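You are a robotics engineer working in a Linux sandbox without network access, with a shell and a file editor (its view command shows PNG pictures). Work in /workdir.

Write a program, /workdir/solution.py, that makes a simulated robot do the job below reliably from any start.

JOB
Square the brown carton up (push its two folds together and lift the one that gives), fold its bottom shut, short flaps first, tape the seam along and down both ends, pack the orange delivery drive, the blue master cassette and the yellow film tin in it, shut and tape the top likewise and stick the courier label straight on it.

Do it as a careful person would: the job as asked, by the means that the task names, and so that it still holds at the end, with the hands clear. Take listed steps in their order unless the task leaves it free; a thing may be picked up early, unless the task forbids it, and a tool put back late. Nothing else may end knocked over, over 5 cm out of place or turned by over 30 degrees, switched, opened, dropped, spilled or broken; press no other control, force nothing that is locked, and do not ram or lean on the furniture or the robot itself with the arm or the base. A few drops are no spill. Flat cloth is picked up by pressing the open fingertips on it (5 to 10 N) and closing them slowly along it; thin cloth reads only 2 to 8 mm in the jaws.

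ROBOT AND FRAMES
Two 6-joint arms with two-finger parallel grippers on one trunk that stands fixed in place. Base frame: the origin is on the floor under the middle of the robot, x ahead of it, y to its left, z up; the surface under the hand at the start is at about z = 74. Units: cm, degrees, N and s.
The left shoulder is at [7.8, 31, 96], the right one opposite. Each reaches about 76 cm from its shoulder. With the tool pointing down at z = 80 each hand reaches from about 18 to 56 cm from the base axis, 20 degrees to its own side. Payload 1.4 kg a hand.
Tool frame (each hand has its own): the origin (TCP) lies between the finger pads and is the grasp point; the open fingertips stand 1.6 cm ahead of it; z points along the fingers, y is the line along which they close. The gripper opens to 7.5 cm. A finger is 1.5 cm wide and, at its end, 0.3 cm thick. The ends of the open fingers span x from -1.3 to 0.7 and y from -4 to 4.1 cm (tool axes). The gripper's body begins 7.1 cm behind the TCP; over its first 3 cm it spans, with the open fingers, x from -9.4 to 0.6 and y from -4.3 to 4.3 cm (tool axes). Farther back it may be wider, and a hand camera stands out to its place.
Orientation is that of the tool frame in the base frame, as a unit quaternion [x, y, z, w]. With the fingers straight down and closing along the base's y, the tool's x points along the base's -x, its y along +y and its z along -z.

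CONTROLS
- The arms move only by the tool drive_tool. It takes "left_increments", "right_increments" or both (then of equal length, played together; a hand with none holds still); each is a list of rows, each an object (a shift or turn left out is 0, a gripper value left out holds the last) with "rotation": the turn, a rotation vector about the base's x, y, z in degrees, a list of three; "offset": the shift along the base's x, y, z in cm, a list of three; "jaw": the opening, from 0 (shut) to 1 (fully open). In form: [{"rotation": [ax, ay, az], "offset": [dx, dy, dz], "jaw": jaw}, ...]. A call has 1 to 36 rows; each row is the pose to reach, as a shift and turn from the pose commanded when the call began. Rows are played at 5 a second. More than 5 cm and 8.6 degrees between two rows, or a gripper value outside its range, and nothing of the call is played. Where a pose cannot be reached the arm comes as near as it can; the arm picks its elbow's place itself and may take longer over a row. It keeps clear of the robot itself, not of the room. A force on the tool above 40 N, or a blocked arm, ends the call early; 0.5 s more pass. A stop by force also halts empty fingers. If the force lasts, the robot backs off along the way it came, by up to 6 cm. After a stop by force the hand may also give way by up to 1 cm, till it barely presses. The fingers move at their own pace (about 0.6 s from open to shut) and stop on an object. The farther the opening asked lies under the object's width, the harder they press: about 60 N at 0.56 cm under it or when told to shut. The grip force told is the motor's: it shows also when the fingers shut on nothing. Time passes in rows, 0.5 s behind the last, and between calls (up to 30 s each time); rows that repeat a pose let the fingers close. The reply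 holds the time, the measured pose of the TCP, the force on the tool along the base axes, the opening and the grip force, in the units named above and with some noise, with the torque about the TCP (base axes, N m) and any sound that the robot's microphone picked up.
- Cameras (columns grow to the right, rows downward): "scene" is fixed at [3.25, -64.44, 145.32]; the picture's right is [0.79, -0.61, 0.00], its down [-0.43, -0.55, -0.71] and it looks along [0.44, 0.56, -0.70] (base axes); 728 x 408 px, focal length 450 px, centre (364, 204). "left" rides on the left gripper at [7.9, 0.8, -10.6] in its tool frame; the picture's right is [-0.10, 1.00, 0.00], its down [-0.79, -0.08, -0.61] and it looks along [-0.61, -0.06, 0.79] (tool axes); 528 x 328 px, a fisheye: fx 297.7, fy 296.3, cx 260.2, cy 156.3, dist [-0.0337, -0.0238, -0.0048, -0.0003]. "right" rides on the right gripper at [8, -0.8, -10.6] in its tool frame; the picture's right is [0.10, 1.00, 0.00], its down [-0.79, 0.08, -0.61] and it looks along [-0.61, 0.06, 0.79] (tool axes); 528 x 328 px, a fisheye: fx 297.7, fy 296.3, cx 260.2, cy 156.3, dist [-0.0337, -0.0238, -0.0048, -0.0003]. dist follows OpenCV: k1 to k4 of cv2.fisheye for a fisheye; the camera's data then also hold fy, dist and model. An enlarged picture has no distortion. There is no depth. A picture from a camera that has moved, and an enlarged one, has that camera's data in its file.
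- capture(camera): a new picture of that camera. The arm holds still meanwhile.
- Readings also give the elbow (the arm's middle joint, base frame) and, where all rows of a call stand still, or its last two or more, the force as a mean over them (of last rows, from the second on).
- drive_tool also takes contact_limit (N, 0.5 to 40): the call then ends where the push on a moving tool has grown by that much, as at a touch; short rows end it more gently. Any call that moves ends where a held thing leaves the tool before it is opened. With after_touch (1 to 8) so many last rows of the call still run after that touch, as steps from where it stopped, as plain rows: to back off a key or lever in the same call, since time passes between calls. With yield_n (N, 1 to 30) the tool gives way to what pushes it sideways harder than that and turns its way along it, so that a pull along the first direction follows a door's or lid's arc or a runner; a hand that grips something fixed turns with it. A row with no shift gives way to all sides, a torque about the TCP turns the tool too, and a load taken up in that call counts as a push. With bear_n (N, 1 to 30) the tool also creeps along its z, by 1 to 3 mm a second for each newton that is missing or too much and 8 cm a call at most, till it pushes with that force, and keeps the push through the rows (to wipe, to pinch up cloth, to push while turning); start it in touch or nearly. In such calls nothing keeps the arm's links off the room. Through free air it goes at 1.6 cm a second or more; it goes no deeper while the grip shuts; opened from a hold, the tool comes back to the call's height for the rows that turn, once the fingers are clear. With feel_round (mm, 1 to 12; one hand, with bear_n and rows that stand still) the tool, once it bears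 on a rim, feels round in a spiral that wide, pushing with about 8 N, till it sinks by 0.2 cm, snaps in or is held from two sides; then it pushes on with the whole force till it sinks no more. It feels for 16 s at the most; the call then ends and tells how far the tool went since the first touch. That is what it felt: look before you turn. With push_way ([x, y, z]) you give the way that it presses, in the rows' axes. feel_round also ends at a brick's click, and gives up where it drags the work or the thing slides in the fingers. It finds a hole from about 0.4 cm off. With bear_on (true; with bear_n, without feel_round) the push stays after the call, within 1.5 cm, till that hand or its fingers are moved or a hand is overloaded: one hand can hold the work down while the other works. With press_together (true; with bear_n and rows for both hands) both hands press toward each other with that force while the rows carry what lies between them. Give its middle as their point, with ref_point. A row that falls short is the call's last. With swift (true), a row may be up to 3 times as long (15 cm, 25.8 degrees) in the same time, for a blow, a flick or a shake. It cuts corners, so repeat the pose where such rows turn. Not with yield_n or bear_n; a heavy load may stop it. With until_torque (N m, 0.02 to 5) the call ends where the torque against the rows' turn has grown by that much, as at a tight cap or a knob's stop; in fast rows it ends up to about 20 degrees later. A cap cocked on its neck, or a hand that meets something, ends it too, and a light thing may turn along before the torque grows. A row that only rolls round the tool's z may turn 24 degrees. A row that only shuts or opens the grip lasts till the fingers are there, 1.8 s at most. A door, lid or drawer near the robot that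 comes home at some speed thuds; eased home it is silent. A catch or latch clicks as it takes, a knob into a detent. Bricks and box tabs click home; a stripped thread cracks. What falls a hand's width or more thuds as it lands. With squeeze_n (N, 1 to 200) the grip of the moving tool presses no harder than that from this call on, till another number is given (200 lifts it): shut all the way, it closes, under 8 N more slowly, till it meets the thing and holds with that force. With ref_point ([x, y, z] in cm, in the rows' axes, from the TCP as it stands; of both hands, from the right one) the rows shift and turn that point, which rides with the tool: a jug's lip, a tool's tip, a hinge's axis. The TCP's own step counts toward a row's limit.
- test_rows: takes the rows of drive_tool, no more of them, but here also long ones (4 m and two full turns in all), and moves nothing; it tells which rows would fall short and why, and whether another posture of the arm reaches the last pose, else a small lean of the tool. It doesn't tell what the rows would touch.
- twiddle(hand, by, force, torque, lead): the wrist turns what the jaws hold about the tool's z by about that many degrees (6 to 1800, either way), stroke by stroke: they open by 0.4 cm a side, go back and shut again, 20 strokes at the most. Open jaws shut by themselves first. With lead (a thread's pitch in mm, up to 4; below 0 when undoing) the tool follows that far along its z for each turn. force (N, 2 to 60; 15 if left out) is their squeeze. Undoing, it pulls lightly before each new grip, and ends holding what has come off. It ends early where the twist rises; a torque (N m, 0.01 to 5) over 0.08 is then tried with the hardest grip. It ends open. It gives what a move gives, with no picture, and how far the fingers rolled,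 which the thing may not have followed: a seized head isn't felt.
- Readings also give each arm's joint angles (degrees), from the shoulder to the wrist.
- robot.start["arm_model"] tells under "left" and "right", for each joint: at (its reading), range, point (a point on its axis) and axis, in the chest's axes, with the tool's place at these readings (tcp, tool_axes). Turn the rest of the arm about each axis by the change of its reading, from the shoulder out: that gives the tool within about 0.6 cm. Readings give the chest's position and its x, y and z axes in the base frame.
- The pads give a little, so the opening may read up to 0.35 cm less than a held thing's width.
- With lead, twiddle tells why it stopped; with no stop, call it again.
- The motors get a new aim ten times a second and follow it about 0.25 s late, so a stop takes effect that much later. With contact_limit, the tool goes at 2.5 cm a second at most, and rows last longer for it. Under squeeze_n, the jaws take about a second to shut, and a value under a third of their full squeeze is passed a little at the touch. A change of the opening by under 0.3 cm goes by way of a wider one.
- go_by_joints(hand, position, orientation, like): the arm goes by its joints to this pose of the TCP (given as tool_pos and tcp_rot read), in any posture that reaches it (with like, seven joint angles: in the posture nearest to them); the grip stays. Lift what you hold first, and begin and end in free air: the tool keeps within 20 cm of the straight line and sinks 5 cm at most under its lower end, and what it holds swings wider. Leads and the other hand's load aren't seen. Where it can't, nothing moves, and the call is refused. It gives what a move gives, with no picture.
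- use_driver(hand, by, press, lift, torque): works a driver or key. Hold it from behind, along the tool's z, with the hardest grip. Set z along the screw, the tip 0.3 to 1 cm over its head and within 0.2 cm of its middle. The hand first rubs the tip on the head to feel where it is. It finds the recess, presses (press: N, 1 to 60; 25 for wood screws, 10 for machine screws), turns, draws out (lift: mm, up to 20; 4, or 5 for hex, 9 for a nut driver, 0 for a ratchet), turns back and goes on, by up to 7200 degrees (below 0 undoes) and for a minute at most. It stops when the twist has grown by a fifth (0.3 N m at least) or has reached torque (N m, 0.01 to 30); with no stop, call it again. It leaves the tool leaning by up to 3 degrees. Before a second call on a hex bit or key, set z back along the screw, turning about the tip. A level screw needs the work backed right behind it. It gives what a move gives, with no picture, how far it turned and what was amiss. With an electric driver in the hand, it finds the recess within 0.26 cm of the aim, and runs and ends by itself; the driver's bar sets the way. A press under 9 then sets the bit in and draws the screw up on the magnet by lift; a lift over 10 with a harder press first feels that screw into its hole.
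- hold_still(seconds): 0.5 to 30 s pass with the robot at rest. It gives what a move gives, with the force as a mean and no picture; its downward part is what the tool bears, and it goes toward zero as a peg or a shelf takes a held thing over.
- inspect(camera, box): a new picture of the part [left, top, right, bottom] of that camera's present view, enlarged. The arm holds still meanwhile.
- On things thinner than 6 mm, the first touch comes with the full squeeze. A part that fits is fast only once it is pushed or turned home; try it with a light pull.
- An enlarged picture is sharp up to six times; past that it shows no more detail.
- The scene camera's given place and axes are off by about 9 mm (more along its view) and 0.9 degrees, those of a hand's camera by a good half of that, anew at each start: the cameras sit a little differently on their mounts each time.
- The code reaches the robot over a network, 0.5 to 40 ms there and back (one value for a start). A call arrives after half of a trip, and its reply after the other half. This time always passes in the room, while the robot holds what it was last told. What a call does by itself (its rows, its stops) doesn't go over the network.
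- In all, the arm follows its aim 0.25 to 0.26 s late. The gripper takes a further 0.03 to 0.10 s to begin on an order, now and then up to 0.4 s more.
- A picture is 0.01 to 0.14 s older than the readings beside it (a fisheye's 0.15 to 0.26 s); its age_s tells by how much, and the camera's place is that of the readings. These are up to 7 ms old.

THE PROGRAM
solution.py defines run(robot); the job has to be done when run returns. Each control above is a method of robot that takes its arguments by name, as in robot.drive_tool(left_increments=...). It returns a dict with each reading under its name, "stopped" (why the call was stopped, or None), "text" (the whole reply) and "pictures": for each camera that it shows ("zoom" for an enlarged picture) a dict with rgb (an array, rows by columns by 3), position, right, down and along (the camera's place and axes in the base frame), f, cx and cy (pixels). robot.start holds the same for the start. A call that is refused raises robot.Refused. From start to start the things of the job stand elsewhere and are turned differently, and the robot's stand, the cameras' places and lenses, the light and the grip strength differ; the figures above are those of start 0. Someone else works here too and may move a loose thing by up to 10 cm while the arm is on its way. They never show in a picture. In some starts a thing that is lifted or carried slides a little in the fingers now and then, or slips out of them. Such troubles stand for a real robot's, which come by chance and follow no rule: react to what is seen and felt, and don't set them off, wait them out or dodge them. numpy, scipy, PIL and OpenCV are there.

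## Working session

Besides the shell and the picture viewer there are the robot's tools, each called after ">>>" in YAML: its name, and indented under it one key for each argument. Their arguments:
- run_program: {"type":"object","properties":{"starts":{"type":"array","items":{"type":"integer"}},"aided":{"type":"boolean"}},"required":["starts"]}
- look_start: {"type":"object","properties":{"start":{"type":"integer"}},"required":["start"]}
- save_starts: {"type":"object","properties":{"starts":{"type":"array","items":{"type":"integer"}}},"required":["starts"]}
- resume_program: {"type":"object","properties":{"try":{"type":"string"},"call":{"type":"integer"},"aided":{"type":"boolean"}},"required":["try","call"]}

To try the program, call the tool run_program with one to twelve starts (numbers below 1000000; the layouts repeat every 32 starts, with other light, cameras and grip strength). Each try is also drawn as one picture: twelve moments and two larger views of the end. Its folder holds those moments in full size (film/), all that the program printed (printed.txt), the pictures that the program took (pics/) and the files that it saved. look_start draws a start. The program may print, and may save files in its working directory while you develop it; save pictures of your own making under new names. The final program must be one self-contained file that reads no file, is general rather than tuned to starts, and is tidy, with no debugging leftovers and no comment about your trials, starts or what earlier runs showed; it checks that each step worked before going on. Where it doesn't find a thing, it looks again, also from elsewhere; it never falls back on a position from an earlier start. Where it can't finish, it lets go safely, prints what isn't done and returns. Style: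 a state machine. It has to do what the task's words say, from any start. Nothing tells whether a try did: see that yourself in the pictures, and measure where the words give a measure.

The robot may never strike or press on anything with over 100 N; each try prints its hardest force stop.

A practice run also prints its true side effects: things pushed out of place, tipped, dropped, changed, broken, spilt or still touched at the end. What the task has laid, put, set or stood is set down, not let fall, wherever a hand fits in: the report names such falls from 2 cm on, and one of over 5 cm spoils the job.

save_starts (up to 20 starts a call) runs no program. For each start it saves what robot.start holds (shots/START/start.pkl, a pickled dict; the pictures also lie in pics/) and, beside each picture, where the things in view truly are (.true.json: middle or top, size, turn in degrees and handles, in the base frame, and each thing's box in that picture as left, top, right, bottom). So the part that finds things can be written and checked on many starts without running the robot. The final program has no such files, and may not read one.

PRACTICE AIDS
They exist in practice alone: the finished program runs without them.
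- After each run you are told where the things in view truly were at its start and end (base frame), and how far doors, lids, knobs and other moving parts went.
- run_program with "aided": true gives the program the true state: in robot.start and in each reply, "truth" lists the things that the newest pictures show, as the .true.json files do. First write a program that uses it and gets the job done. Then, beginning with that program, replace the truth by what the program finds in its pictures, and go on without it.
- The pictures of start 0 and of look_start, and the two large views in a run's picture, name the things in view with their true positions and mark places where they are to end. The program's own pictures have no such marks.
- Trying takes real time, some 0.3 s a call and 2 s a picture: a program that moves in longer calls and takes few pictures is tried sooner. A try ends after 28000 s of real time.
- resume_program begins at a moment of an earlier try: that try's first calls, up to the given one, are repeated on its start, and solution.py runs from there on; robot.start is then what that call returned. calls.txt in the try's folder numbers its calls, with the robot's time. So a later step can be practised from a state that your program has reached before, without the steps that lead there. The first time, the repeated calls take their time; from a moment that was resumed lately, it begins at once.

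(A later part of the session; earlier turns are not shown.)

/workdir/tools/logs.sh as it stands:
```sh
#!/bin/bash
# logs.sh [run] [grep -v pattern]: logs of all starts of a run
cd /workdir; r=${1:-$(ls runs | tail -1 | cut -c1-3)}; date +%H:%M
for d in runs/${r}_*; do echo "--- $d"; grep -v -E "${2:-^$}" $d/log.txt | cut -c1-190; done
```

>>> run_program:
  starts: [0,1,3,4,6,7,9,10]
  aided: true

```text
start 0: the program ran to its end; ended at 201 s after 168 calls; force stops 0; side effects: none; picture: runs/068_start0/film.png
truly, at the start (base frame, cm): brown carton middle [39.5, -16.2, 74.2], turned -121.0 degrees; orange delivery drive middle [34.5, 9.1, 75.0], turned -132.0 degrees; brown carton inside top [35.9, -14.0, 80.8], turned -121.0 degrees; blue master cassette middle [55.0, -1.7, 74.8], turned 68.0 degrees; yellow film tin middle [45.7, 2.4, 75.0], turned -41.0 degrees; courier label middle [58.1, 12.9, 81.5], turned -97.0 degrees; brown carton left wall middle [41.3, -13.2, 74.8], turned to 2.0 degrees (shut 90.0, open 0.0); brown carton back wall middle [32.8, -27.3, 75.0], turned to 178.0 degrees (shut 90.0, open 0.0); brown carton front top flap middle [46.5, -20.4, 74.2], turned to 0.0 degrees (shut 90.0, open 0.0); brown carton left top flap middle [48.0, -17.2, 74.8], turned to 0.0 degrees (shut 90.0, open 0.0); brown carton front bottom flap middle [32.6, -12.0, 74.2], turned to 0.0 degrees (shut 90.0, open 0.0); yellow t-shirt middle [47.8, 56.3, 77.2], its own corners (two of the hem, then the upper outer ends) [[45.4, 53.6, 74.1], [46.4, 59.4, 74.1], [44.9, 65.4, 74.1], [52.4, 51.6, 74.1]], the middle of its top edge [49.0, 58.0, 79.8], 20% lying open; brown carton left bottom flap middle [34.7, -9.2, 74.8], turned to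 0.0 degrees (shut 90.0, open 0.0); brown carton back top flap middle [39.8, -31.5, 75.0], turned to 0.0 degrees (shut 90.0, open 0.0); brown carton back bottom flap middle [25.9, -23.1, 75.0], turned to 0.0 degrees (shut 90.0, open 0.0); brown carton right wall middle [31.0, -30.4, 74.4], turned to 2.0 degrees (shut 90.0, open 0.0)
truly, at the end (base frame, cm): brown carton inside top [35.9, -14.0, 80.8], turned -121.0 degrees; blue master cassette middle [49.1, 35.0, 74.8], turned 107.0 degrees; yellow film tin middle [46.0, 44.5, 75.0], turned -2.0 degrees; courier label middle [58.1, 12.9, 81.5], turned -97.0 degrees; brown carton right wall middle [31.0, -30.4, 74.4], turned to 2.0 degrees (shut 90.0, open 0.0); brown carton left wall middle [41.3, -13.2, 74.8], turned to 2.0 degrees (shut 90.0, open 0.0); brown carton back wall middle [32.8, -27.3, 75.0], turned to 178.0 degrees (shut 90.0, open 0.0); brown carton left bottom flap middle [34.7, -9.2, 74.8], turned to 0.0 degrees (shut 90.0, open 0.0); brown carton right bottom flap middle [24.4, -26.4, 74.4], turned to -0.0 degrees (shut 90.0, open 0.0); brown carton right top flap middle [37.7, -34.3, 74.4], turned to -0.0 degrees (shut 90.0, open 0.0); brown carton back bottom flap middle [25.9, -23.1, 75.0], turned to 0.0 degrees (shut 90.0, open 0.0); brown carton left top flap middle [48.0, -17.2, 74.8], turned to 0.0 degrees (shut 90.0, open 0.0); brown carton front bottom flap middle [32.6, -12.0, 74.2], turned to 0.0 degrees (shut 90.0, open 0.0); brown carton back top flap middle [39.8, -31.5, 75.0], turned to 0.0 degrees (shut 90.0, open 0.0); brown carton front top flap middle [46.5, -20.4, 74.2], turned to 0.0 degrees (shut 90.0, open 0.0); red tape gun middle [42.3, -43.7, 76.9], turned 6.0 degrees
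truly, parts that move: brown carton left wall turns from 90 (shut) to 0 (open) degrees: 2 at the start, 2 to 2 on the way, 2 at the end; brown carton back wall turns from 90 (shut) to 0 (open) degrees: 178 at the start, 178 to 178 on the way, 178 at the end; brown carton front top flap turns from 90 (shut) to 0 (open) degrees: 0 at the start, 0 to 0 on the way, 0 at the end; brown carton left top flap turns from 90 (shut) to 0 (open) degrees: 0 at the start, 0 to 0 on the way, 0 at the end; brown carton front bottom flap turns from 90 (shut) to 0 (open) degrees: 0 at the start, 0 to 0 on the way, 0 at the end; brown carton left bottom flap turns from 90 (shut) to 0 (open) degrees: 0 at the start, 0 to 0 on the way, 0 at the end; brown carton back top flap turns from 90 (shut) to 0 (open) degrees: 0 at the start, 0 to 0 on the way, 0 at the end; brown carton back bottom flap turns from 90 (shut) to 0 (open) degrees: 0 at the start, 0 to 0 on the way, 0 at the end

start 1: the program ran to its end; ended at 237 s after 203 calls; force stops 1, the hardest at 40 N; side effects: none; picture: runs/068_start1/film.png
truly, at the start (base frame, cm): brown carton middle [38.0, -11.9, 74.2], turned -103.0 degrees; orange delivery drive middle [31.9, 6.8, 75.0], turned -97.0 degrees; brown carton inside top [33.9, -11.0, 80.8], turned -103.0 degrees; blue master cassette middle [43.5, 7.5, 74.8], turned 37.0 degrees; yellow film tin middle [38.3, 23.0, 75.0], turned -98.0 degrees; courier label middle [58.1, 11.6, 81.5], turned -97.0 degrees; brown carton left bottom flap middle [31.2, -6.8, 74.8], turned to 0.0 degrees (shut 90.0, open 0.0); brown carton front bottom flap middle [30.0, -10.1, 74.2], turned to 0.0 degrees (shut 90.0, open 0.0); brown carton left wall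 middle [38.7, -8.5, 74.8], turned to 2.0 degrees (shut 90.0, open 0.0); brown carton back bottom flap middle [27.2, -22.8, 75.0], turned to 0.0 degrees (shut 90.0, open 0.0); brown carton right bottom flap middle [26.8, -26.3, 74.4], turned to -0.0 degrees (shut 90.0, open 0.0); brown carton back wall middle [35.1, -24.6, 75.0], turned to 178.0 degrees (shut 90.0, open 0.0); brown carton left top flap middle [46.3, -10.2, 74.8], turned to 0.0 degrees (shut 90.0, open 0.0); brown carton right wall middle [34.3, -28.0, 74.4], turned to 2.0 degrees (shut 90.0, open 0.0); brown carton front top flap middle [45.9, -13.7, 74.2], turned to 0.0 degrees (shut 90.0, open 0.0); label feeder middle [61.4, 11.2, 77.7], turned -97.0 degrees
truly, at the end (base frame, cm): brown carton middle [41.6, -1.4, 74.2], turned -91.0 degrees; orange delivery drive middle [28.6, 28.4, 75.0], turned -106.0 degrees; brown carton inside top [37.4, -1.3, 80.8], turned -91.0 degrees; blue master cassette middle [41.8, 42.0, 74.8], turned 51.0 degrees; yellow film tin middle [43.6, 28.7, 75.0], turned -159.0 degrees; courier label middle [58.1, 11.6, 81.5], turned -97.0 degrees; brown carton left wall middle [41.7, 2.2, 74.8], turned to 2.0 degrees (shut 90.0, open 0.0); brown carton left bottom flap middle [33.9, 2.2, 74.8], turned to 0.0 degrees (shut 90.0, open 0.0); brown carton right wall middle [41.4, -17.9, 74.4], turned to 2.0 degrees (shut 90.0, open 0.0); brown carton left top flap middle [49.4, 2.1, 74.8], turned to 0.0 degrees (shut 90.0, open 0.0); brown carton right bottom flap middle [33.7, -17.8, 74.4], turned to 0.1 degrees (shut 90.0, open 0.0); brown carton front bottom flap middle [33.5, -1.3, 74.2], turned to 0.1 degrees (shut 90.0, open 0.0); brown carton back wall middle [41.5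, -14.3, 75.0], turned to 178.0 degrees (shut 90.0, open 0.0); brown carton front top flap middle [49.7, -1.4, 74.2], turned to 0.1 degrees (shut 90.0, open 0.0); red tape gun middle [44.9, -41.9, 76.9], turned 2.0 degrees; brown carton back bottom flap middle [33.3, -14.3, 75.0], turned to 0.0 degrees (shut 90.0, open 0.0)
truly, parts that move: brown carton left bottom flap turns from 90 (shut) to 0 (open) degrees: 0 at the start, 0 to 0 on the way, 0 at the end; brown carton front bottom flap turns from 90 (shut) to 0 (open) degrees: 0 at the start, 0 to 0.1 on the way, 0.1 at the end; brown carton left wall turns from 90 (shut) to 0 (open) degrees: 2 at the start, 2 to 2 on the way, 2 at the end; brown carton back bottom flap turns from 90 (shut) to 0 (open) degrees: 0 at the start, 0 to 0 on the way, 0 at the end; brown carton right bottom flap turns from 90 (shut) to 0 (open) degrees: -0 at the start, -0 to 0.1 on the way, 0.1 at the end; brown carton back wall turns from 90 (shut) to 0 (open) degrees: 178 at the start, 178 to 178 on the way, 178 at the end; brown carton left top flap turns from 90 (shut) to 0 (open) degrees: 0 at the start, 0 to 0 on the way, 0 at the end; brown carton right wall turns from 90 (shut) to 0 (open) degrees: 2 at the start, 2 to 2 on the way, 2 at the end

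start 3: the program ran to its end; ended at 419 s after 317 calls; force stops 0; side effects: none; picture: runs/068_start3/film.png
truly, at the start (base frame, cm): brown carton middle [37.7, -13.8, 74.2], turned -84.0 degrees; orange delivery drive middle [43.4, 7.9, 75.0], turned -42.0 degrees; brown carton inside top [33.5, -14.2, 80.8], turned -84.0 degrees; blue master cassette middle [49.4, 21.2, 74.8], turned -108.0 degrees; yellow film tin middle [61.1, -10.7, 75.0], turned -32.0 degrees; courier label middle [58.8, 19.6, 81.5], turned -76.0 degrees; brown carton back bottom flap middle [31.1, -27.6, 75.0], turned to 0.0 degrees (shut 90.0, open 0.0); brown carton back wall middle [39.1, -26.7, 75.0], turned to 178.0 degrees (shut 90.0, open 0.0); brown carton front bottom flap middle [29.6, -14.7, 74.2], turned to 0.0 degrees (shut 90.0, open 0.0); brown carton right bottom flap middle [31.8, -31.0, 74.4], turned to -0.0 degrees (shut 90.0, open 0.0); brown carton left bottom flap middle [29.6, -11.1, 74.8], turned to 0.0 degrees (shut 90.0, open 0.0); brown carton right wall middle [39.5, -30.2, 74.4], turned to 2.0 degrees (shut 90.0, open 0.0); brown carton left wall middle [37.3, -10.3, 74.8], turned to 2.0 degrees (shut 90.0, open 0.0); brown carton back top flap middle [47.2, -25.8, 75.0], turned to 0.0 degrees (shut 90.0, open 0.0); brown carton front top flap middle [45.8, -12.8, 74.2], turned to 0.0 degrees (shut 90.0, open 0.0); brown carton right top flap middle [47.2, -29.3, 74.4], turned to -0.0 degrees (shut 90.0, open 0.0)
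truly, at the end (base frame, cm): orange delivery drive middle [43.0, 45.3, 75.0], turned 5.0 degrees; brown carton inside top [33.5, -14.2, 80.8], turned -84.0 degrees; blue master cassette middle [49.3, 35.1, 74.8], turned -140.0 degrees; yellow film tin middle [61.1, -10.7, 75.0], turned -32.0 degrees; courier label middle [58.8, 19.6, 81.5], turned -76.0 degrees; brown carton left top flap middle [45.0, -9.4, 74.8], turned to 0.0 degrees (shut 90.0, open 0.0); brown carton front top flap middle [45.8, -12.8, 74.2], turned to 0.0 degrees (shut 90.0, open 0.0); brown carton left wall middle [37.3, -10.3, 74.8], turned to 2.0 degrees (shut 90.0, open 0.0); brown carton right bottom flap middle [31.8, -31.0, 74.4], turned to -0.0 degrees (shut 90.0, open 0.0); brown carton back top flap middle [47.2, -25.8, 75.0], turned to 0.0 degrees (shut 90.0, open 0.0); brown carton back bottom flap middle [31.1, -27.6, 75.0], turned to 0.0 degrees (shut 90.0, open 0.0); brown carton right wall middle [39.5, -30.2, 74.4], turned to 2.0 degrees (shut 90.0, open 0.0); brown carton back wall middle [39.1, -26.7, 75.0], turned to 178.0 degrees (shut 90.0, open 0.0); brown carton left bottom flap middle [29.6, -11.1, 74.8], turned to 0.0 degrees (shut 90.0, open 0.0); brown carton right top flap middle [47.2, -29.3, 74.4], turned to -0.0 degrees (shut 90.0, open 0.0); red tape gun middle [48.6, -42.8, 76.9], turned 12.0 degrees
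truly, parts that move: brown carton back bottom flap turns from 90 (shut) to 0 (open) degrees: 0 at the start, 0 to 0 on the way, 0 at the end; brown carton back wall turns from 90 (shut) to 0 (open) degrees: 178 at the start, 178 to 178 on the way, 178 at the end; brown carton front bottom flap turns from 90 (shut) to 0 (open) degrees: 0 at the start, 0 to 0 on the way, 0 at the end; brown carton right bottom flap turns from 90 (shut) to 0 (open) degrees: -0 at the start, -0 to -0 on the way, -0 at the end; brown carton left bottom flap turns from 90 (shut) to 0 (open) degrees: 0 at the start, 0 to 0 on the way, 0 at the end; brown carton right wall turns from 90 (shut) to 0 (open) degrees: 2 at the start, 2 to 2 on the way, 2 at the end; brown carton left wall turns from 90 (shut) to 0 (open) degrees: 2 at the start, 2 to 2 on the way, 2 at the end; brown carton back top flap turns from 90 (shut) to 0 (open) degrees: 0 at the start, 0 to 0 on the way, 0 at the end

start 4: the program ran to its end; ended at 433 s after 366 calls; force stops 0; side effects: none; picture: runs/068_start4/film.png
truly, at the start (base frame, cm): brown carton middle [46.0, -0.9, 74.2], turned -86.0 degrees; orange delivery drive middle [39.8, 16.9, 75.0], turned -102.0 degrees; brown carton inside top [41.8, -1.2, 80.8], turned -86.0 degrees; blue master cassette middle [61.8, 4.5, 74.8], turned -85.0 degrees; yellow film tin middle [60.2, 14.8, 75.0], turned -172.0 degrees; courier label middle [68.3, 21.5, 81.5], turned -88.0 degrees; brown carton back bottom flap middle [38.8, -14.4, 75.0], turned to 0.0 degrees (shut 90.0, open 0.0); brown carton right bottom flap middle [39.5, -17.9, 74.4], turned to -0.0 degrees (shut 90.0, open 0.0); brown carton front bottom flap middle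 [37.8, -1.5, 74.2], turned to 0.0 degrees (shut 90.0, open 0.0); brown carton left bottom flap middle [38.0, 2.0, 74.8], turned to 0.0 degrees (shut 90.0, open 0.0); brown carton back wall middle [46.9, -13.8, 75.0], turned to 178.0 degrees (shut 90.0, open 0.0); brown carton right wall middle [47.2, -17.4, 74.4], turned to 2.0 degrees (shut 90.0, open 0.0); brown carton left wall middle [45.7, 2.6, 74.8], turned to 2.0 degrees (shut 90.0, open 0.0); brown carton back top flap middle [55.0, -13.2, 75.0], turned to 0.0 degrees (shut 90.0, open 0.0); brown carton right top flap middle [54.9, -16.8, 74.4], turned to -0.0 degrees (shut 90.0, open 0.0); brown carton front top flap middle [54.1, -0.3, 74.2], turned to 0.0 degrees (shut 90.0, open 0.0)
truly, at the end (base frame, cm): brown carton middle [35.9, -8.3, 85.4], turned -20.0 degrees; brown carton inside top [38.2, -2.0, 89.6], turned -20.0 degrees; blue master cassette middle [50.0, 29.4, 74.8], turned -61.0 degrees; yellow film tin middle [49.5, 40.3, 75.0], turned -143.0 degrees; courier label middle [68.3, 21.5, 81.5], turned -88.0 degrees; brown carton front bottom flap middle [35.7, -8.7, 93.5], turned to -7.6 degrees (shut 90.0, open 0.0); brown carton left bottom flap middle [32.7, -2.4, 93.0], turned to 13.4 degrees (shut 90.0, open 0.0); brown carton left wall middle [32.3, -1.6, 85.4], turned to 45.8 degrees (shut 90.0, open 0.0); brown carton back bottom flap middle [47.6, -2.7, 93.5], turned to 6.7 degrees (shut 90.0, open 0.0); brown carton right bottom flap middle [51.3, -9.1, 93.1], turned to -2.2 degrees (shut 90.0, open 0.0); brown carton front top flap middle [36.0, -7.9, 77.3], turned to 6.6 degrees (shut 90.0, open 0.0); brown carton right wall middle [51.3, -8.9, 85.4], turned to 45.8 degrees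 (shut 90.0, open 0.0); brown carton back wall middle [47.7, -2.3, 85.4], turned to 134.2 degrees (shut 90.0, open 0.0); brown carton left top flap middle [32.3, -1.5, 77.6], turned to -2.1 degrees (shut 90.0, open 0.0); brown carton right top flap middle [51.2, -8.9, 77.6], turned to 0.6 degrees (shut 90.0, open 0.0); brown carton back top flap middle [47.7, -2.3, 77.3], turned to 1.2 degrees (shut 90.0, open 0.0)
truly, parts that move: brown carton back bottom flap turns from 90 (shut) to 0 (open) degrees: 0 at the start, -0.7 to 13.2 on the way, 6.7 at the end; brown carton right bottom flap turns from 90 (shut) to 0 (open) degrees: -0 at the start, -3.2 to 6.3 on the way, -2.2 at the end; brown carton front bottom flap turns from 90 (shut) to 0 (open) degrees: 0 at the start, -13.1 to 1.7 on the way, -7.6 at the end; brown carton left bottom flap turns from 90 (shut) to 0 (open) degrees: 0 at the start, 0 to 85.6 on the way, 13.4 at the end; brown carton back wall turns from 90 (shut) to 0 (open) degrees: 178 at the start, 74.9 to 178 on the way, 134.2 at the end; brown carton right wall turns from 90 (shut) to 0 (open) degrees: 2 at the start, 2 to 105.1 on the way, 45.8 at the end; brown carton left wall turns from 90 (shut) to 0 (open) degrees: 2 at the start, 2 to 105.2 on the way, 45.8 at the end; brown carton back top flap turns from 90 (shut) to 0 (open) degrees: 0 at the start, 0 to 2.4 on the way, 1.2 at the end

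start 6: the program ran to its end; ended at 190 s after 164 calls; force stops 0; side effects: none; picture: runs/068_start6/film.png
truly, at the start (base frame, cm): brown carton middle [47.1, -2.8, 74.2], turned -85.0 degrees; orange delivery drive middle [34.3, 20.8, 75.0], turned 9.0 degrees; brown carton inside top [42.9, -3.2, 80.8], turned -85.0 degrees; blue master cassette middle [48.5, 30.5, 74.8], turned 48.0 degrees; yellow film tin middle [45.0, 14.4, 75.0], turned 175.0 degrees; courier label middle [62.4, 26.8, 81.5], turned -116.0 degrees; brown carton back bottom flap middle [40.2, -16.5, 75.0], turned to 0.0 degrees (shut 90.0, open 0.0); brown carton front bottom flap middle [39.0, -3.5, 74.2], turned to 0.0 degrees (shut 90.0, open 0.0); brown carton left bottom flap middle [39.1, 0.0, 74.8], turned to 0.0 degrees (shut 90.0, open 0.0); brown carton back wall middle [48.3, -15.7, 75.0], turned to 178.0 degrees (shut 90.0, open 0.0); brown carton left wall middle [46.8, 0.7, 74.8], turned to 2.0 degrees (shut 90.0, open 0.0); brown carton back top flap middle [56.4, -15.0, 75.0], turned to 0.0 degrees (shut 90.0, open 0.0); brown carton front top flap middle [55.2, -2.1, 74.2], turned to 0.0 degrees (shut 90.0, open 0.0); brown carton left top flap middle [54.5, 1.4, 74.8], turned to 0.0 degrees (shut 90.0, open 0.0); red tape gun middle [50.1, -31.9, 76.9], turned 6.0 degrees; yellow t-shirt middle [52.8, 66.3, 77.2], its own corners (two of the hem, then the upper outer ends) [[50.4, 63.6, 74.1], [51.4, 69.4, 74.1], [49.9, 75.4, 74.1], [57.4, 61.6, 74.1]], the middle of its top edge [54.0, 68.0, 79.8], 20% lying open
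truly, at the end (base frame, cm): brown carton middle [42.5, 4.0, 74.2], turned -86.0 degrees; orange delivery drive middle [34.3, 20.8, 75.0], turned 9.0 degrees; brown carton inside top [38.3, 3.7, 80.8], turned -86.0 degrees; blue master cassette middle [48.4, 30.6, 74.8], turned 49.0 degrees; yellow film tin middle [45.7, 46.6, 75.0], turned -142.0 degrees; courier label middle [62.4, 26.8, 81.5], turned -116.0 degrees; brown carton left wall middle [42.3, 7.5, 74.8], turned to 2.0 degrees (shut 90.0, open 0.0); brown carton left bottom flap middle [34.6, 6.9, 74.8], turned to 0.1 degrees (shut 90.0, open 0.0); brown carton left top flap middle [50.0, 8.0, 74.8], turned to 0.1 degrees (shut 90.0, open 0.0); brown carton right wall middle [43.7, -12.5, 74.4], turned to 2.0 degrees (shut 90.0, open 0.0); red tape gun middle [50.1, -31.9, 76.9], turned 6.0 degrees; brown carton right bottom flap middle [35.9, -13.0, 74.4], turned to -0.0 degrees (shut 90.0, open 0.0); brown carton front bottom flap middle [34.4, 3.4, 74.2], turned to 0.0 degrees (shut 90.0, open 0.0); brown carton front top flap middle [50.7, 4.5, 74.2], turned to -0.0 degrees (shut 90.0, open 0.0); brown carton back wall middle [43.4, -9.0, 75.0], turned to 178.0 degrees (shut 90.0, open 0.0); brown carton back bottom flap middle [35.3, -9.5, 75.0], turned to 0.5 degrees (shut 90.0, open 0.0)
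truly, parts that move: brown carton back bottom flap turns from 90 (shut) to 0 (open) degrees: 0 at the start, 0 to 0.5 on the way, 0.5 at the end; brown carton front bottom flap turns from 90 (shut) to 0 (open) degrees: 0 at the start, 0 to 0.1 on the way, 0 at the end; brown carton left bottom flap turns from 90 (shut) to 0 (open) degrees: 0 at the start, 0 to 0.1 on the way, 0.1 at the end; brown carton back wall turns from 90 (shut) to 0 (open) degrees: 178 at the start, 177.9 to 178 on the way, 178 at the end; brown carton left wall turns from 90 (shut) to 0 (open) degrees: 2 at the start, 2 to 2.1 on the way, 2 at the end; brown carton back top flap turns from 90 (shut) to 0 (open) degrees: 0 at the start, 0 to 0.4 on the way, 0.4 at the end; brown carton front top flap turns from 90 (shut) to 0 (open) degrees: 0 at the start, 0 to 0 on the way, -0 at the end; brown carton left top flap turns from 90 (shut) to 0 (open) degrees: 0 at the start, 0 to 0.1 on the way, 0.1 at the end

start 7: the program ran to its end; ended at 223 s after 185 calls; force stops 1, the hardest at 40 N; side effects: none; picture: runs/068_start7/film.png
truly, at the start (base frame, cm): brown carton middle [38.5, -2.8, 74.2], turned -79.0 degrees; orange delivery drive middle [51.6, 28.0, 75.0], turned -88.0 degrees; brown carton inside top [34.4, -3.6, 80.8], turned -79.0 degrees; blue master cassette middle [37.4, 24.3, 74.8], turned -139.0 degrees; yellow film tin middle [60.0, 6.1, 75.0], turned -176.0 degrees; courier label middle [59.3, 22.2, 81.5], turned -86.0 degrees; brown carton front bottom flap middle [30.5, -4.3, 74.2], turned to 0.0 degrees (shut 90.0, open 0.0); brown carton back bottom flap middle [32.9, -17.1, 75.0], turned to 0.0 degrees (shut 90.0, open 0.0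); brown carton left bottom flap middle [30.2, -0.8, 74.8], turned to 0.0 degrees (shut 90.0, open 0.0); brown carton back wall middle [40.9, -15.5, 75.0], turned to 178.0 degrees (shut 90.0, open 0.0); brown carton left wall middle [37.8, 0.7, 74.8], turned to 2.0 degrees (shut 90.0, open 0.0); brown carton right bottom flap middle [34.0, -20.4, 74.4], turned to -0.0 degrees (shut 90.0, open 0.0); brown carton right wall middle [41.6, -19.0, 74.4], turned to 2.0 degrees (shut 90.0, open 0.0); brown carton front top flap middle [46.5, -1.2, 74.2], turned to 0.0 degrees (shut 90.0, open 0.0); brown carton left top flap middle [45.4, 2.1, 74.8], turned to 0.0 degrees (shut 90.0, open 0.0); brown carton back top flap middle [48.9, -14.0, 75.0], turned to 0.0 degrees (shut 90.0, open 0.0)
truly, at the end (base frame, cm): brown carton middle [42.3, 1.5, 74.2], turned -89.0 degrees; orange delivery drive middle [49.2, 39.7, 75.0], turned -77.0 degrees; brown carton inside top [38.1, 1.4, 80.8], turned -89.0 degrees; blue master cassette middle [38.1, 46.0, 74.8], turned -102.0 degrees; yellow film tin middle [49.9, 28.9, 75.0], turned -153.0 degrees; courier label middle [59.3, 22.2, 81.5], turned -86.0 degrees; brown carton left wall middle [42.2, 5.0, 74.8], turned to 2.0 degrees (shut 90.0, open 0.0); brown carton left bottom flap middle [34.5, 4.8, 74.8], turned to 0.0 degrees (shut 90.0, open 0.0); brown carton left top flap middle [50.0, 5.1, 74.8], turned to 0.0 degrees (shut 90.0, open 0.0); brown carton right wall middle [42.6, -15.1, 74.4], turned to 2.0 degrees (shut 90.0, open 0.0); red tape gun middle [48.7, -35.6, 76.9], turned 4.0 degrees; brown carton front bottom flap middle [34.2, 1.3, 74.2], turned to 0.1 degrees (shut 90.0, open 0.0); brown carton right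 bottom flap middle [34.8, -15.2, 74.4], turned to 0.0 degrees (shut 90.0, open 0.0); brown carton front top flap middle [50.4, 1.6, 74.2], turned to 0.1 degrees (shut 90.0, open 0.0); brown carton back wall middle [42.5, -11.5, 75.0], turned to 178.0 degrees (shut 90.0, open 0.0); brown carton back bottom flap middle [34.4, -11.7, 75.0], turned to 0.0 degrees (shut 90.0, open 0.0)
truly, parts that move: brown carton front bottom flap turns from 90 (shut) to 0 (open) degrees: 0 at the start, 0 to 0.1 on the way, 0.1 at the end; brown carton back bottom flap turns from 90 (shut) to 0 (open) degrees: 0 at the start, 0 to 0 on the way, 0 at the end; brown carton left bottom flap turns from 90 (shut) to 0 (open) degrees: 0 at the start, 0 to 0 on the way, 0 at the end; brown carton back wall turns from 90 (shut) to 0 (open) degrees: 178 at the start, 178 to 178 on the way, 178 at the end; brown carton left wall turns from 90 (shut) to 0 (open) degrees: 2 at the start, 2 to 2 on the way, 2 at the end; brown carton right bottom flap turns from 90 (shut) to 0 (open) degrees: -0 at the start, -0 to -0 on the way, 0 at the end; brown carton right wall turns from 90 (shut) to 0 (open) degrees: 2 at the start, 2 to 2 on the way, 2 at the end; brown carton front top flap turns from 90 (shut) to 0 (open) degrees: 0 at the start, 0 to 0.1 on the way, 0.1 at the end

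start 9: the program ran to its end; ended at 570 s after 444 calls; force stops 0; side effects: none; picture: runs/068_start9/film.png
truly, at the start (base frame, cm): orange delivery drive middle [35.0, 22.5, 75.0], turned -117.0 degrees; brown carton inside top [45.0, -4.2, 80.8], turned -92.0 degrees; blue master cassette middle [48.9, 22.3, 74.8], turned -39.0 degrees; yellow film tin middle [45.8, 11.6, 75.0], turned -80.0 degrees; courier label middle [61.9, 17.4, 81.5], turned -53.0 degrees; brown carton back bottom flap middle [40.6, -17.1, 75.0], turned to 0.0 degrees (shut 90.0, open 0.0); brown carton right bottom flap middle [40.9, -20.6, 74.4], turned to -0.0 degrees (shut 90.0, open 0.0); brown carton front bottom flap middle [41.1, -4.1, 74.2], turned to 0.0 degrees (shut 90.0, open 0.0); brown carton left bottom flap middle [41.6, -0.6, 74.8], turned to 0.0 degrees (shut 90.0, open 0.0); brown carton back wall middle [48.8, -17.4, 75.0], turned to 178.0 degrees (shut 90.0, open 0.0); brown carton right wall middle [48.6, -20.9, 74.4], turned to 2.0 degrees (shut 90.0, open 0.0); brown carton left wall middle [49.3, -0.9, 74.8], turned to 2.0 degrees (shut 90.0, open 0.0); brown carton back top flap middle [56.9, -17.7, 75.0], turned to 0.0 degrees (shut 90.0, open 0.0); label feeder middle [64.5, 19.4, 77.7], turned -53.0 degrees; brown carton right top flap middle [56.4, -21.2, 74.4], turned to -0.0 degrees (shut 90.0, open 0.0); brown carton front top flap middle [57.3, -4.7, 74.2], turned to 0.0 degrees (shut 90.0, open 0.0)
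truly, at the end (base frame, cm): brown carton middle [41.3, 8.9, 85.4], turned 155.0 degrees; orange delivery drive middle [35.6, 44.9, 75.0], turned -127.0 degrees; brown carton inside top [38.5, 2.9, 89.6], turned 155.0 degrees; blue master cassette middle [49.3, 32.6, 74.8], turned -26.0 degrees; yellow film tin middle [45.7, 42.8, 75.0], turned -71.0 degrees; courier label middle [61.9, 17.4, 81.5], turned -53.0 degrees; brown carton right wall middle [29.0, 7.3, 85.4], turned to 87.0 degrees (shut 90.0, open 0.0); brown carton right bottom flap middle [31.9, 5.8, 89.2], turned to 100.7 degrees (shut 90.0, open 0.0); brown carton back bottom flap middle [36.5, 0.1, 90.2], turned to 90.5 degrees (shut 90.0, open 0.0); brown carton back wall middle [35.1, -2.9, 85.4], turned to 93.0 degrees (shut 90.0, open 0.0); brown carton front bottom flap middle [39.9, 5.9, 90.2], turned to 90.6 degrees (shut 90.0, open 0.0); brown carton left bottom flap middle [44.5, 0.2, 89.3], turned to 99.4 degrees (shut 90.0, open 0.0); brown carton right top flap middle [29.0, 7.3, 77.7], turned to 0.0 degrees (shut 90.0, open 0.0); brown carton front top flap middle [41.3, 8.8, 77.3], turned to 1.7 degrees (shut 90.0, open 0.0); brown carton left wall middle [47.4, -1.3, 85.4], turned to 87.0 degrees (shut 90.0, open 0.0); brown carton back top flap middle [35.1, -2.9, 77.3], turned to -0.5 degrees (shut 90.0, open 0.0)
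truly, parts that move: brown carton back bottom flap turns from 90 (shut) to 0 (open) degrees: 0 at the start, -1.4 to 90.8 on the way, 90.5 at the end; brown carton right bottom flap turns from 90 (shut) to 0 (open) degrees: -0 at the start, -0 to 157.4 on the way, 100.7 at the end; brown carton front bottom flap turns from 90 (shut) to 0 (open) degrees: 0 at the start, -1.4 to 90.7 on the way, 90.6 at the end; brown carton left bottom flap turns from 90 (shut) to 0 (open) degrees: 0 at the start, 0 to 159.2 on the way, 99.4 at the end; brown carton back wall turns from 90 (shut) to 0 (open) degrees: 178 at the start, 75.3 to 178 on the way, 93 at the end; brown carton right wall turns from 90 (shut) to 0 (open) degrees: 2 at the start, 2 to 104.7 on the way, 87 at the end; brown carton left wall turns from 90 (shut) to 0 (open) degrees: 2 at the start, 2 to 104.7 on the way, 87 at the end; brown carton back top flap turns from 90 (shut) to 0 (open) degrees: 0 at the start, -0.5 to 2 on the way, -0.5 at the end

start 10: the program ran to its end; ended at 624 s after 476 calls; force stops 0; side effects: none; picture: runs/068_start10/film.png
truly, at the start (base frame, cm): brown carton middle [42.6, -16.1, 74.2], turned -70.0 degrees; orange delivery drive middle [39.6, 14.1, 75.0], turned -82.0 degrees; brown carton inside top [38.6, -17.5, 80.8], turned -70.0 degrees; blue master cassette middle [52.8, 25.6, 74.8], turned -83.0 degrees; yellow film tin middle [35.1, 1.7, 75.0], turned 42.0 degrees; courier label middle [56.1, 7.6, 81.5], turned -92.0 degrees; brown carton left bottom flap middle [34.1, -15.4, 74.8], turned to 0.0 degrees (shut 90.0, open 0.0); brown carton front bottom flap middle [34.9, -18.8, 74.2], turned to 0.0 degrees (shut 90.0, open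 0.0); brown carton left wall middle [41.4, -12.8, 74.8], turned to 2.0 degrees (shut 90.0, open 0.0); brown carton back bottom flap middle [39.3, -31.0, 75.0], turned to 0.0 degrees (shut 90.0, open 0.0); brown carton back wall middle [46.9, -28.3, 75.0], turned to 178.0 degrees (shut 90.0, open 0.0); brown carton left top flap middle [48.7, -10.2, 74.8], turned to 0.0 degrees (shut 90.0, open 0.0); brown carton front top flap middle [50.2, -13.3, 74.2], turned to 0.0 degrees (shut 90.0, open 0.0); brown carton back top flap middle [54.6, -25.6, 75.0], turned to 0.0 degrees (shut 90.0, open 0.0); red tape gun middle [45.9, -45.0, 76.9], turned 0.0 degrees; yellow t-shirt middle [52.8, 56.3, 77.2], its own corners (two of the hem, then the upper outer ends) [[50.4, 53.6, 74.1], [51.4, 59.4, 74.1], [49.9, 65.4, 74.1], [57.4, 51.6, 74.1]], the middle of its top edge [54.0, 58.0, 79.8], 20% lying open
truly, at the end (base frame, cm): brown carton middle [40.8, 5.1, 85.4], turned 157.0 degrees; orange delivery drive middle [40.3, 44.8, 75.0], turned -62.0 degrees; brown carton inside top [38.2, -1.1, 89.6], turned 157.0 degrees; blue master cassette middle [50.2, 35.3, 74.8], turned -70.0 degrees; yellow film tin middle [30.9, 46.3, 75.0], turned 118.0 degrees; courier label middle [56.1, 7.6, 81.5], turned -92.0 degrees; brown carton back bottom flap middle [36.3, -3.9, 90.2], turned to 90.5 degrees (shut 90.0, open 0.0); brown carton back wall middle [35.0, -7.0, 85.4], turned to 93.0 degrees (shut 90.0, open 0.0); brown carton left bottom flap middle [44.3, -3.5, 89.5], turned to 96.4 degrees (shut 90.0, open 0.0); brown carton right bottom flap middle [31.5, 1.6, 89.3], turned to 98.4 degrees (shut 90.0, open 0.0); brown carton front bottom flap middle [39.5, 2.0, 90.2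], turned to 90.5 degrees (shut 90.0, open 0.0); brown carton left wall middle [47.3, -4.9, 85.4], turned to 87.0 degrees (shut 90.0, open 0.0); brown carton right wall middle [28.5, 3.0, 85.4], turned to 87.0 degrees (shut 90.0, open 0.0); brown carton back top flap middle [35.0, -7.0, 77.3], turned to -0.3 degrees (shut 90.0, open 0.0); brown carton right top flap middle [28.5, 3.0, 77.7], turned to 0.0 degrees (shut 90.0, open 0.0); brown carton left top flap middle [47.3, -4.9, 77.7], turned to 0.0 degrees (shut 90.0, open 0.0)
truly, parts that move: brown carton left bottom flap turns from 90 (shut) to 0 (open) degrees: 0 at the start, 0 to 158.3 on the way, 96.4 at the end; brown carton front bottom flap turns from 90 (shut) to 0 (open) degrees: 0 at the start, -1.5 to 90.7 on the way, 90.5 at the end; brown carton left wall turns from 90 (shut) to 0 (open) degrees: 2 at the start, 2 to 103 on the way, 87 at the end; brown carton back bottom flap turns from 90 (shut) to 0 (open) degrees: 0 at the start, -1.5 to 90.7 on the way, 90.5 at the end; brown carton back wall turns from 90 (shut) to 0 (open) degrees: 178 at the start, 77 to 178 on the way, 93 at the end; brown carton left top flap turns from 90 (shut) to 0 (open) degrees: 0 at the start, 0 to 0 on the way, 0 at the end; brown carton front top flap turns from 90 (shut) to 0 (open) degrees: 0 at the start, -1.1 to 5 on the way, 1.7 at the end; brown carton back top flap turns from 90 (shut) to 0 (open) degrees: 0 at the start, -0.9 to 1.8 on the way, -0.3 at the end
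```

```bash
cd /workdir && tools/logs.sh 068 '== |ROOM|heard: snap$|  front'
```

```text
09:12
--- runs/068_start0
  #63 see drive NO 0.09 err 0.4,23.6,10.2
  #68 see drive NO 0.05 err 0.6,23.8,29.9
  #73 see drive NO 0.09 err 1.5,21.1,16.3
  #121 right hand out of reach, approached as far as the arm can: row 5 (row 5: the arm would meet the robot's body; short by 0.5 cm and 1.0 degrees)
!! #121 lay_out: a pose was out of reach
#121 t142    L[11.6,3.7,0.3] F0,0,-0 w0.0| R[-10.6,3.7,0.3] F0,-0,0 w0.0|  box 36.2,-21.8,74.6 y-31 r0 p90 th2
  #144 right hand out of reach, approached as far as the arm can: row 5 (row 5: the arm would meet the robot's body; short by 0.3 cm and 1.0 degrees)
!! #144 lay_out: a pose was out of reach
#144 t171    L[11.4,4.2,0.5] F0,0,-0 w0.0| R[-10.7,3.8,0.2] F0,-0,0 w0.0|  box 36.2,-21.8,74.6 y-31 r0 p90 th2
  #167 right hand out of reach, approached as far as the arm can: row 5 (row 5: the arm would meet the robot's body; short by 0.3 cm and 1.0 degrees)
!! #167 lay_out: a pose was out of reach
#167 t201    L[11.3,4.4,0.4] F-0,-0,0 w0.0| R[-10.5,3.9,0.6] F-0,-0,0 w0.0|  box 36.2,-21.8,74.6 y-31 r0 p90 th2
!! #168 Not done: lay_out and the steps after it.
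cpu 29
--- runs/068_start1
  #40 see gun  0.74 err 1.2,-0.1,0.3
  #43 see feeder  0.62 err 1.0,0.6,-0.7
  #46 see drive  0.80 err 0.8,0.6,-0.1
  #49 see tin  0.70 err 1.1,0.7,0.0
  #52 see cassette  0.92 err 0.9,0.5,0.1
  #56 see drive  0.83 err 0.8,0.6,0.8
  #63 see drive NO 0.00 err 2.0,24.2,-6.2
  #68 see drive NO 0.05 err 6.7,24.6,-1.1
  #73 see drive NO 0.12 err 2.6,9.6,2.1
  #90 see drive  0.78 err 0.8,1.1,0.1
  #94 see cassette  0.95 err 1.0,0.3,0.0
  #101 see cassette  0.99 err 1.4,0.9,0.1
  #108 see carton  0.93 err 0.8,0.5,0.2,-0.3
  #118 see carton  0.96 err 0.8,0.3,0.1,0.2
  #122 stopped: stopped in row 8 (right hand): the force on the tool passed its limit at 40 N (the readings are from after the stop); the commanded pose is now the measured one
!! #122 square_up: stopped in row 8 (right hand): the force on the tool passed its limit at 40 N (the readings are from after the stop); the commanded pose is now the measured one
#122 t139    L[17.5,-0.4,0.0] F0,0,-0 w0.0| R[-17.7,0.2,1.0] F-0,-0,0 w0.0|  box 41.7,-9.2,74.6 y2 r0 p90 th2
  #135 see carton  0.96 err 0.8,0.4,0.2,0.2
  #142 see carton  0.97 err 0.8,0.4,0.2,0.2
!! #157 square_up: the folds did not give
#157 t182    L[16.8,3.2,0.9] F1,0,-0 w0.0| R[-19.5,3.3,1.4] F-0,1,-0 w0.0|  box 41.3,-7.3,74.6 y1 r0 p90 th2
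  #170 see carton  0.95 err 0.8,0.3,0.2,0.2
  #177 see carton  0.95 err 0.8,0.4,0.2,0.1
  #187 see carton  0.96 err 0.8,0.3,0.1,0.1
!! #202 square_up: the folds did not give
#202 t237    L[16.8,3.4,1.0] F0,-1,0 w0.0| R[-19.6,3.7,1.1] F0,-1,0 w0.0|  box 41.5,-7.9,74.6 y-1 r0 p90 th2
!! #203 Not done: square_up and the steps after it.
cpu 26
--- runs/068_start10
  #49 see tin NO 0.19 err 0.2,-0.2,0.0
  #54 see tin NO 0.17 err 0.2,0.1,0.0
  #59 see tin NO 0.16 err 0.2,-0.2,0.0
  #90 see drive  0.66 err 0.6,0.7,-1.4
  #93 see tin  0.44 err 0.3,-0.1,-0.0
  #223 sight shift 0.3 roller 8.7,-0.2,2.8
#223 t300    L[-5.2,0.5,-0.3] F1,-0,-22 w3.6| R[8.9,-0.0,2.8] F0.0,-0.4,0.5 w2.2|  true 8.9,0.0,2.3 a8|  box 41.7,-7.1,85.4 y-116 r-0 p180 th87 bot 97/100/90/90 top 0/0/0/1
  #231 on the far end .x.x.
  #241 along the seam .xx.
  #250 along the seam xxxxxxx
  #253 right hand out of reach, approached as far as the arm can: row 4 (row 4: the arm would meet the robot's body; short by 0.9 cm and 1.0 degrees)
!! #253 tape: a pose was out of reach
#253 t338    L[0.3,4.1,-0.3] F-0,-0,0 w0.0| R[-12.2,0.4,1.6] F2.2,0.8,-5.0 w2.2|  true -11.5,1.1,1.6 a58|  box 41.7,-7.1,85.4 y-116 r-0 p180 th87 bot 96/98/90/90 top 0/0/-1/1?
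  #259 LACK 9 lay_gun_down right
!! #372 long_flaps: the carton did not slide to its place
#372 t492    L[-13.9,17.7,8.2] F-1,-0,1 w7.5| R[2.2,-15.2,9.2] F-0,2,-10 w7.5|  box 37.9,-0.9,85.4 y-113 r0 p180 th87 bot 96?/98/90/90 top 0/0/1/0
  #383 see carton NO 0.14 err -3.2,0.9,3.1,23.1
  #453 see carton  0.52 err 0.1,-0.1,-1.4,10.1
  #467 see carton  0.57 err -0.3,0.1,0.0,4.6
!! #475 long_flaps: the carton did not slide to its place
#475 t623    L[-14.4,18.0,8.4] F-0,-0,1 w7.5| R[1.7,-15.2,9.4] F-0,2,-11 w7.5|  box 37.9,-1.0,85.4 y-113 r0 p180 th87 bot 96/98/90/90 top 0/0/1?/0
!! #476 Not done: long_flaps and the steps after it.
cpu 64
--- runs/068_start3
  #43 see feeder  0.65 err 1.3,0.2,-2.9
  #46 see drive  0.99 err 1.1,0.3,-1.0
  #49 see tin  0.79 err 1.4,-0.6,-0.0
  #52 see cassette  1.00 err 1.4,0.3,-1.9
  #56 see drive  0.98 err 1.3,0.3,-1.2
  #63 see drive  0.95 err 1.7,0.8,-0.7
  #66 see cassette  0.89 err 2.0,0.6,-1.2
  #69 see cassette  0.89 err 1.9,0.6,-1.0
  #73 see cassette  1.00 err 1.7,0.5,-0.9
  #76 see cassette  0.99 err 1.8,0.4,-1.0
  #83 see cassette  1.00 err 1.7,0.5,-0.9
  #87 see tin  0.62 err 1.6,1.1,-0.0
  #90 see tin  0.63 err 2.1,0.9,0.0
  #95 see tin  0.76 err 1.6,-0.5,-0.0
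  #99 see tin  0.63 err 1.8,1.1,0.0
  #102 see tin  0.59 err 1.8,1.2,0.0
  #107 see tin  0.73 err 1.6,-0.6,-0.0
  #111 see tin  0.60 err 2.2,0.8,-0.0
  #114 see tin  0.62 err 2.1,0.8,0.0
  #119 see tin  0.77 err 1.6,-0.6,-0.0
  #123 see tin  0.64 err 1.7,1.1,-0.0
  #126 see tin  0.60 err 2.3,0.9,-0.0
  #131 see tin  0.76 err 1.6,-0.5,-0.0
  #135 see tin  0.63 err 2.2,0.9,-0.0
  #138 see tin  0.63 err 2.2,0.9,-0.0
  #143 see tin  0.73 err 1.7,-0.6,-0.0
  #147 see tin  0.60 err 2.2,1.0,-0.0
  #150 see tin  0.61 err 2.2,1.0,0.0
  #155 see tin  0.77 err 1.5,-0.4,0.0
!! #155 clear: the film tin could not be slid within reach
#155 t191    L[13.4,6.6,19.6] F0,-0,0 w7.5|  box 38.4,-20.2,74.6 y6 r0 p90 th2
  #172 see tin  0.63 err 2.3,1.0,-0.0
  #175 see tin  0.63 err 2.3,1.0,0.0
  #180 see tin  0.77 err 1.6,-0.5,0.0
  #184 see tin  0.63 err 1.7,1.2,-0.0
  #187 see tin  0.62 err 1.7,1.2,-0.0
  #192 see tin  0.81 err 1.6,-0.5,-0.0
  #196 see tin  0.69 err 1.6,1.2,0.0
  #199 see tin  0.66 err 1.7,1.2,0.0
  #204 see tin  0.77 err 1.6,-0.4,0.0
  #208 see tin  0.62 err 1.6,1.1,-0.0
  #211 see tin  0.62 err 2.2,0.9,-0.0
  #216 see tin  0.79 err 1.6,-0.5,-0.0
  #220 see tin  0.64 err 2.3,1.0,0.0
  #223 see tin  0.62 err 2.1,0.9,0.0
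  #228 see tin  0.76 err 1.6,-0.6,-0.0
  #232 see tin  0.64 err 1.8,1.2,-0.0
  #235 see tin  0.64 err 1.8,1.2,-0.0
  #240 see tin  0.81 err 1.6,-0.5,-0.0
!! #240 clear: the film tin could not be slid within reach
#240 t309    L[13.2,7.7,19.8] F-1,-2,2 w7.5|  box 38.4,-20.2,74.6 y6 r0 p90 th2
  #257 see tin  0.64 err 2.2,1.0,-0.0
  #260 see tin  0.63 err 2.1,1.0,0.0
  #265 see tin  0.78 err 1.6,-0.5,-0.0
  #269 see tin  0.67 err 2.1,0.9,-0.0
  #272 see tin  0.64 err 2.1,0.9,-0.0
  #277 see tin  0.77 err 1.6,-0.5,-0.0
  #281 see tin  0.64 err 2.1,0.8,-0.0
  #286 see tin  0.74 err 1.6,-0.6,-0.0
  #290 see tin  0.64 err 2.2,0.9,-0.0
  #293 see tin  0.67 err 2.1,0.8,0.0
  #298 see tin  0.81 err 1.6,-0.5,-0.0
  #302 see tin  0.70 err 1.7,1.0,0.0
  #307 see tin  0.77 err 1.6,-0.5,-0.0
  #311 see tin  0.66 err 2.0,0.9,0.0
  #316 see tin  0.80 err 1.6,-0.6,-0.0
!! #316 clear: the film tin could not be slid within reach
#316 t419    L[12.8,7.7,19.1] F-1,-2,1 w7.5|  box 38.4,-20.2,74.6 y6 r0 p90 th2
!! #317 Not done: clear and the steps after it.
cpu 48
--- runs/068_start4
  #52 see cassette  0.82 err 0.7,-0.1,0.3
  #154 see carton  0.42 err -0.4,-0.1,2.2,1.8
!! #204 tape: the tape gun's roller does not show over the seam
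#204 t274    L[-8.6,16.9,-7.6] F-1,-0,-2 w3.6| R[9.4,0.2,7.0] F1.8,1.7,-6.5 w2.2|  true 9.6,0.5,6.7 a13|  box 45.3,-9.0,85.5 y-257 r0 p179 th45 bot 13/-2/-7/6 top -2/0/6/2
  #220 see carton NO 0.34 err 0.3,0.4,0.4,1.9
  #227 see carton NO 0.32 err -0.4,0.3,0.3,6.0
  #234 see carton NO 0.38 err -0.1,0.4,1.2,1.2
  #253 see carton NO 0.36 err 0.2,0.4,0.3,1.5
  #260 see carton NO 0.38 err -0.0,0.4,0.3,4.2
!! #260 recover: the carton was not found
#260 t334    L[-11.5,14.5,4.3] F0,-0,-1 w7.5| R[-5.1,-11.7,4.1] F0,0,-0 w7.5|  box 42.2,-5.4,85.4 y74 r0 p180 th46 bot 13/-2/-7/6 top -2/0/6/1
  #273 see carton NO 0.38 err 0.2,0.5,0.1,1.0
  #280 see carton NO 0.36 err 0.2,0.4,0.1,1.3
  #287 see carton NO 0.36 err 0.0,0.5,0.7,1.8
  #306 see carton NO 0.36 err 0.1,0.5,0.2,1.4
  #313 see carton NO 0.39 err 0.3,0.4,0.4,2.8
!! #313 recover: the carton was not found
#313 t384    L[-11.8,14.7,4.3] F0,-0,-1 w7.5| R[-4.8,-11.5,4.3] F0,1,-1 w7.5|  box 42.1,-5.4,85.4 y73 r-0 p-180 th46 bot 13/-2/-7/6 top -2/0/6/1
  #326 see carton NO 0.33 err 0.0,0.5,0.2,2.6
  #333 see carton NO 0.35 err -0.1,0.4,0.2,3.7
  #340 see carton NO 0.40 err -0.1,0.4,0.8,0.8
  #359 see carton NO 0.38 err 0.3,0.4,-0.1,0.8
  #366 see carton NO 0.38 err -0.0,0.4,0.2,4.7
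!! #366 recover: the carton was not found
#366 t433    L[-12.6,13.7,4.1] F0,-0,0 w7.5| R[-4.0,-12.0,4.4] F0,0,-1 w7.5|  box 41.8,-5.3,85.4 y70 r0 p180 th46 bot 13/-2/-7/6 top -2/0/6/1
!! #366 Not done: tape and the steps after it.
cpu 52
--- runs/068_start6
  #64 see tin  0.89 err 0.6,0.7,-0.0
  #94 stopped: stopped in row 1 (right hand): the arm was blocked (hand on something outside); the commanded pose is now the measured one
!! #94 square_up: stopped in row 1 (right hand): the arm was blocked (hand on something outside); the commanded pose is now the measured one
#94 t111    L[17.2,-0.6,-0.2] F0,0,-0 w0.0| R[-15.5,11.4,-0.8] F-0,-0,0 w0.0|  box 43.0,-3.9,74.6 y2 r0 p90 th2
  #128 stopped: stopped in row 1 (right hand): the arm was blocked (hand on something outside); the commanded pose is now the measured one
!! #128 square_up: stopped in row 1 (right hand): the arm was blocked (hand on something outside); the commanded pose is now the measured one
#128 t148    L[17.1,-0.6,-0.1] F0,0,0 w0.0| R[-14.9,11.6,-1.1] F0,0,-0 w0.0|  box 43.2,-3.2,74.6 y3 r0 p90 th2
!! #163 square_up: the folds did not give
#163 t190    L[16.4,3.3,0.7] F-0,-0,-0 w0.0| R[-20.0,3.4,-0.0] F-1,0,0 w0.0|  box 43.0,-2.5,74.6 y4 r0 p90 th2
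!! #164 Not done: square_up and the steps after it.
cpu 21
--- runs/068_start7
  #64 see cassette  0.98 err 0.6,1.2,-0.4
  #74 see drive  0.74 err 0.6,0.9,-0.2
  #104 stopped: stopped in row 4 (left hand): the force on the tool passed its limit at 40 N (the readings are from after the stop); the commanded pose is now the measured one
!! #104 square_up: stopped in row 4 (left hand): the force on the tool passed its limit at 40 N (the readings are from after the stop); the commanded pose is now the measured one
#104 t123    L[18.1,0.1,-0.6] F-0,-0,-0 w0.0| R[-18.7,0.1,-0.3] F0,-0,-0 w0.0|  box 42.2,-7.4,74.6 y-0 r0 p90 th2
!! #139 square_up: the folds did not give
#139 t166    L[16.2,3.5,0.1] F-2,-1,-0 w0.0| R[-20.4,3.6,-0.6] F0,-1,0 w0.0|  box 42.3,-5.3,74.6 y0 r0 p90 th2
!! #184 square_up: the folds did not give
#184 t223    L[16.5,3.3,0.0] F-1,-1,-0 w0.0| R[-20.2,3.4,-0.2] F-1,0,0 w0.0|  box 42.4,-5.0,74.6 y1 r0 p90 th2
!! #185 Not done: square_up and the steps after it.
cpu 25
--- runs/068_start9
  #53 see cassette  0.95 err 0.8,0.0,-1.0
  #64 see drive  0.83 err 0.9,0.3,-1.0
  #67 see tin  0.95 err 0.7,-0.1,0.0
  #74 see tin  0.86 err 1.0,0.3,-0.0
  #77 see cassette  0.98 err 0.9,0.0,-0.9
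  #84 see cassette  1.00 err 0.9,0.1,-0.3
  #198 sight shift -0.2 roller 8.6,0.3,2.8
#198 t267    L[-5.0,0.6,-0.4] F0,0,-21 w3.6| R[9.1,0.1,2.8] F-0.0,-0.0,0.4 w2.2|  true 8.8,0.3,2.6 a8|  box 41.7,-2.6,85.4 y-116 r-0 p-180 th87 bot 100/102/90/90 top 0/0/0/1
  #206 on the far end .x..x
  #216 along the seam .xxx
  #225 along the seam x.xxxxx
  #228 right hand out of reach, approached as far as the arm can: row 4 (row 4: the arm would meet the robot's body; short by 0.9 cm and 0.0 degrees)
!! #228 tape: a pose was out of reach
#228 t306    L[0.7,3.6,-0.2] F0,0,0 w0.0| R[-12.4,0.2,1.3] F1.8,0.5,-4.9 w2.2|  true -12.5,0.7,1.5 a57|  box 41.7,-2.6,85.4 y-116 r-0 p-180 th87 bot 99/100/90/90 top 0/0/0/1?
  #234 LACK 9 lay_gun_down right
  #247 see carton  0.77 err 0.7,-0.2,-0.3,1.9
  #298 see carton  0.76 err 0.7,-0.2,-0.4,1.9
  #319 see carton  0.77 err 0.8,-0.2,-0.4,2.2
  #340 see carton  0.79 err 0.7,-0.2,-0.4,2.4
!! #347 long_flaps: the carton did not slide to its place
#347 t455     box 38.2,3.0,85.4 y-115 r-0 p-180 th87 bot 99/100/90/90 top 0/0/1/0
  #373 see carton  0.81 err 0.8,-0.2,-0.3,3.0
  #394 see carton  0.78 err 0.8,-0.2,-0.4,2.2
  #436 see carton  0.80 err 0.8,-0.2,-0.4,2.1
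!! #443 long_flaps: the carton did not slide to its place
#443 t570     box 38.2,3.0,85.4 y-115 r-0 p-180 th87 bot 99/100/90/90 top 0/0/1/0
!! #444 Not done: long_flaps and the steps after it.
cpu 50
```

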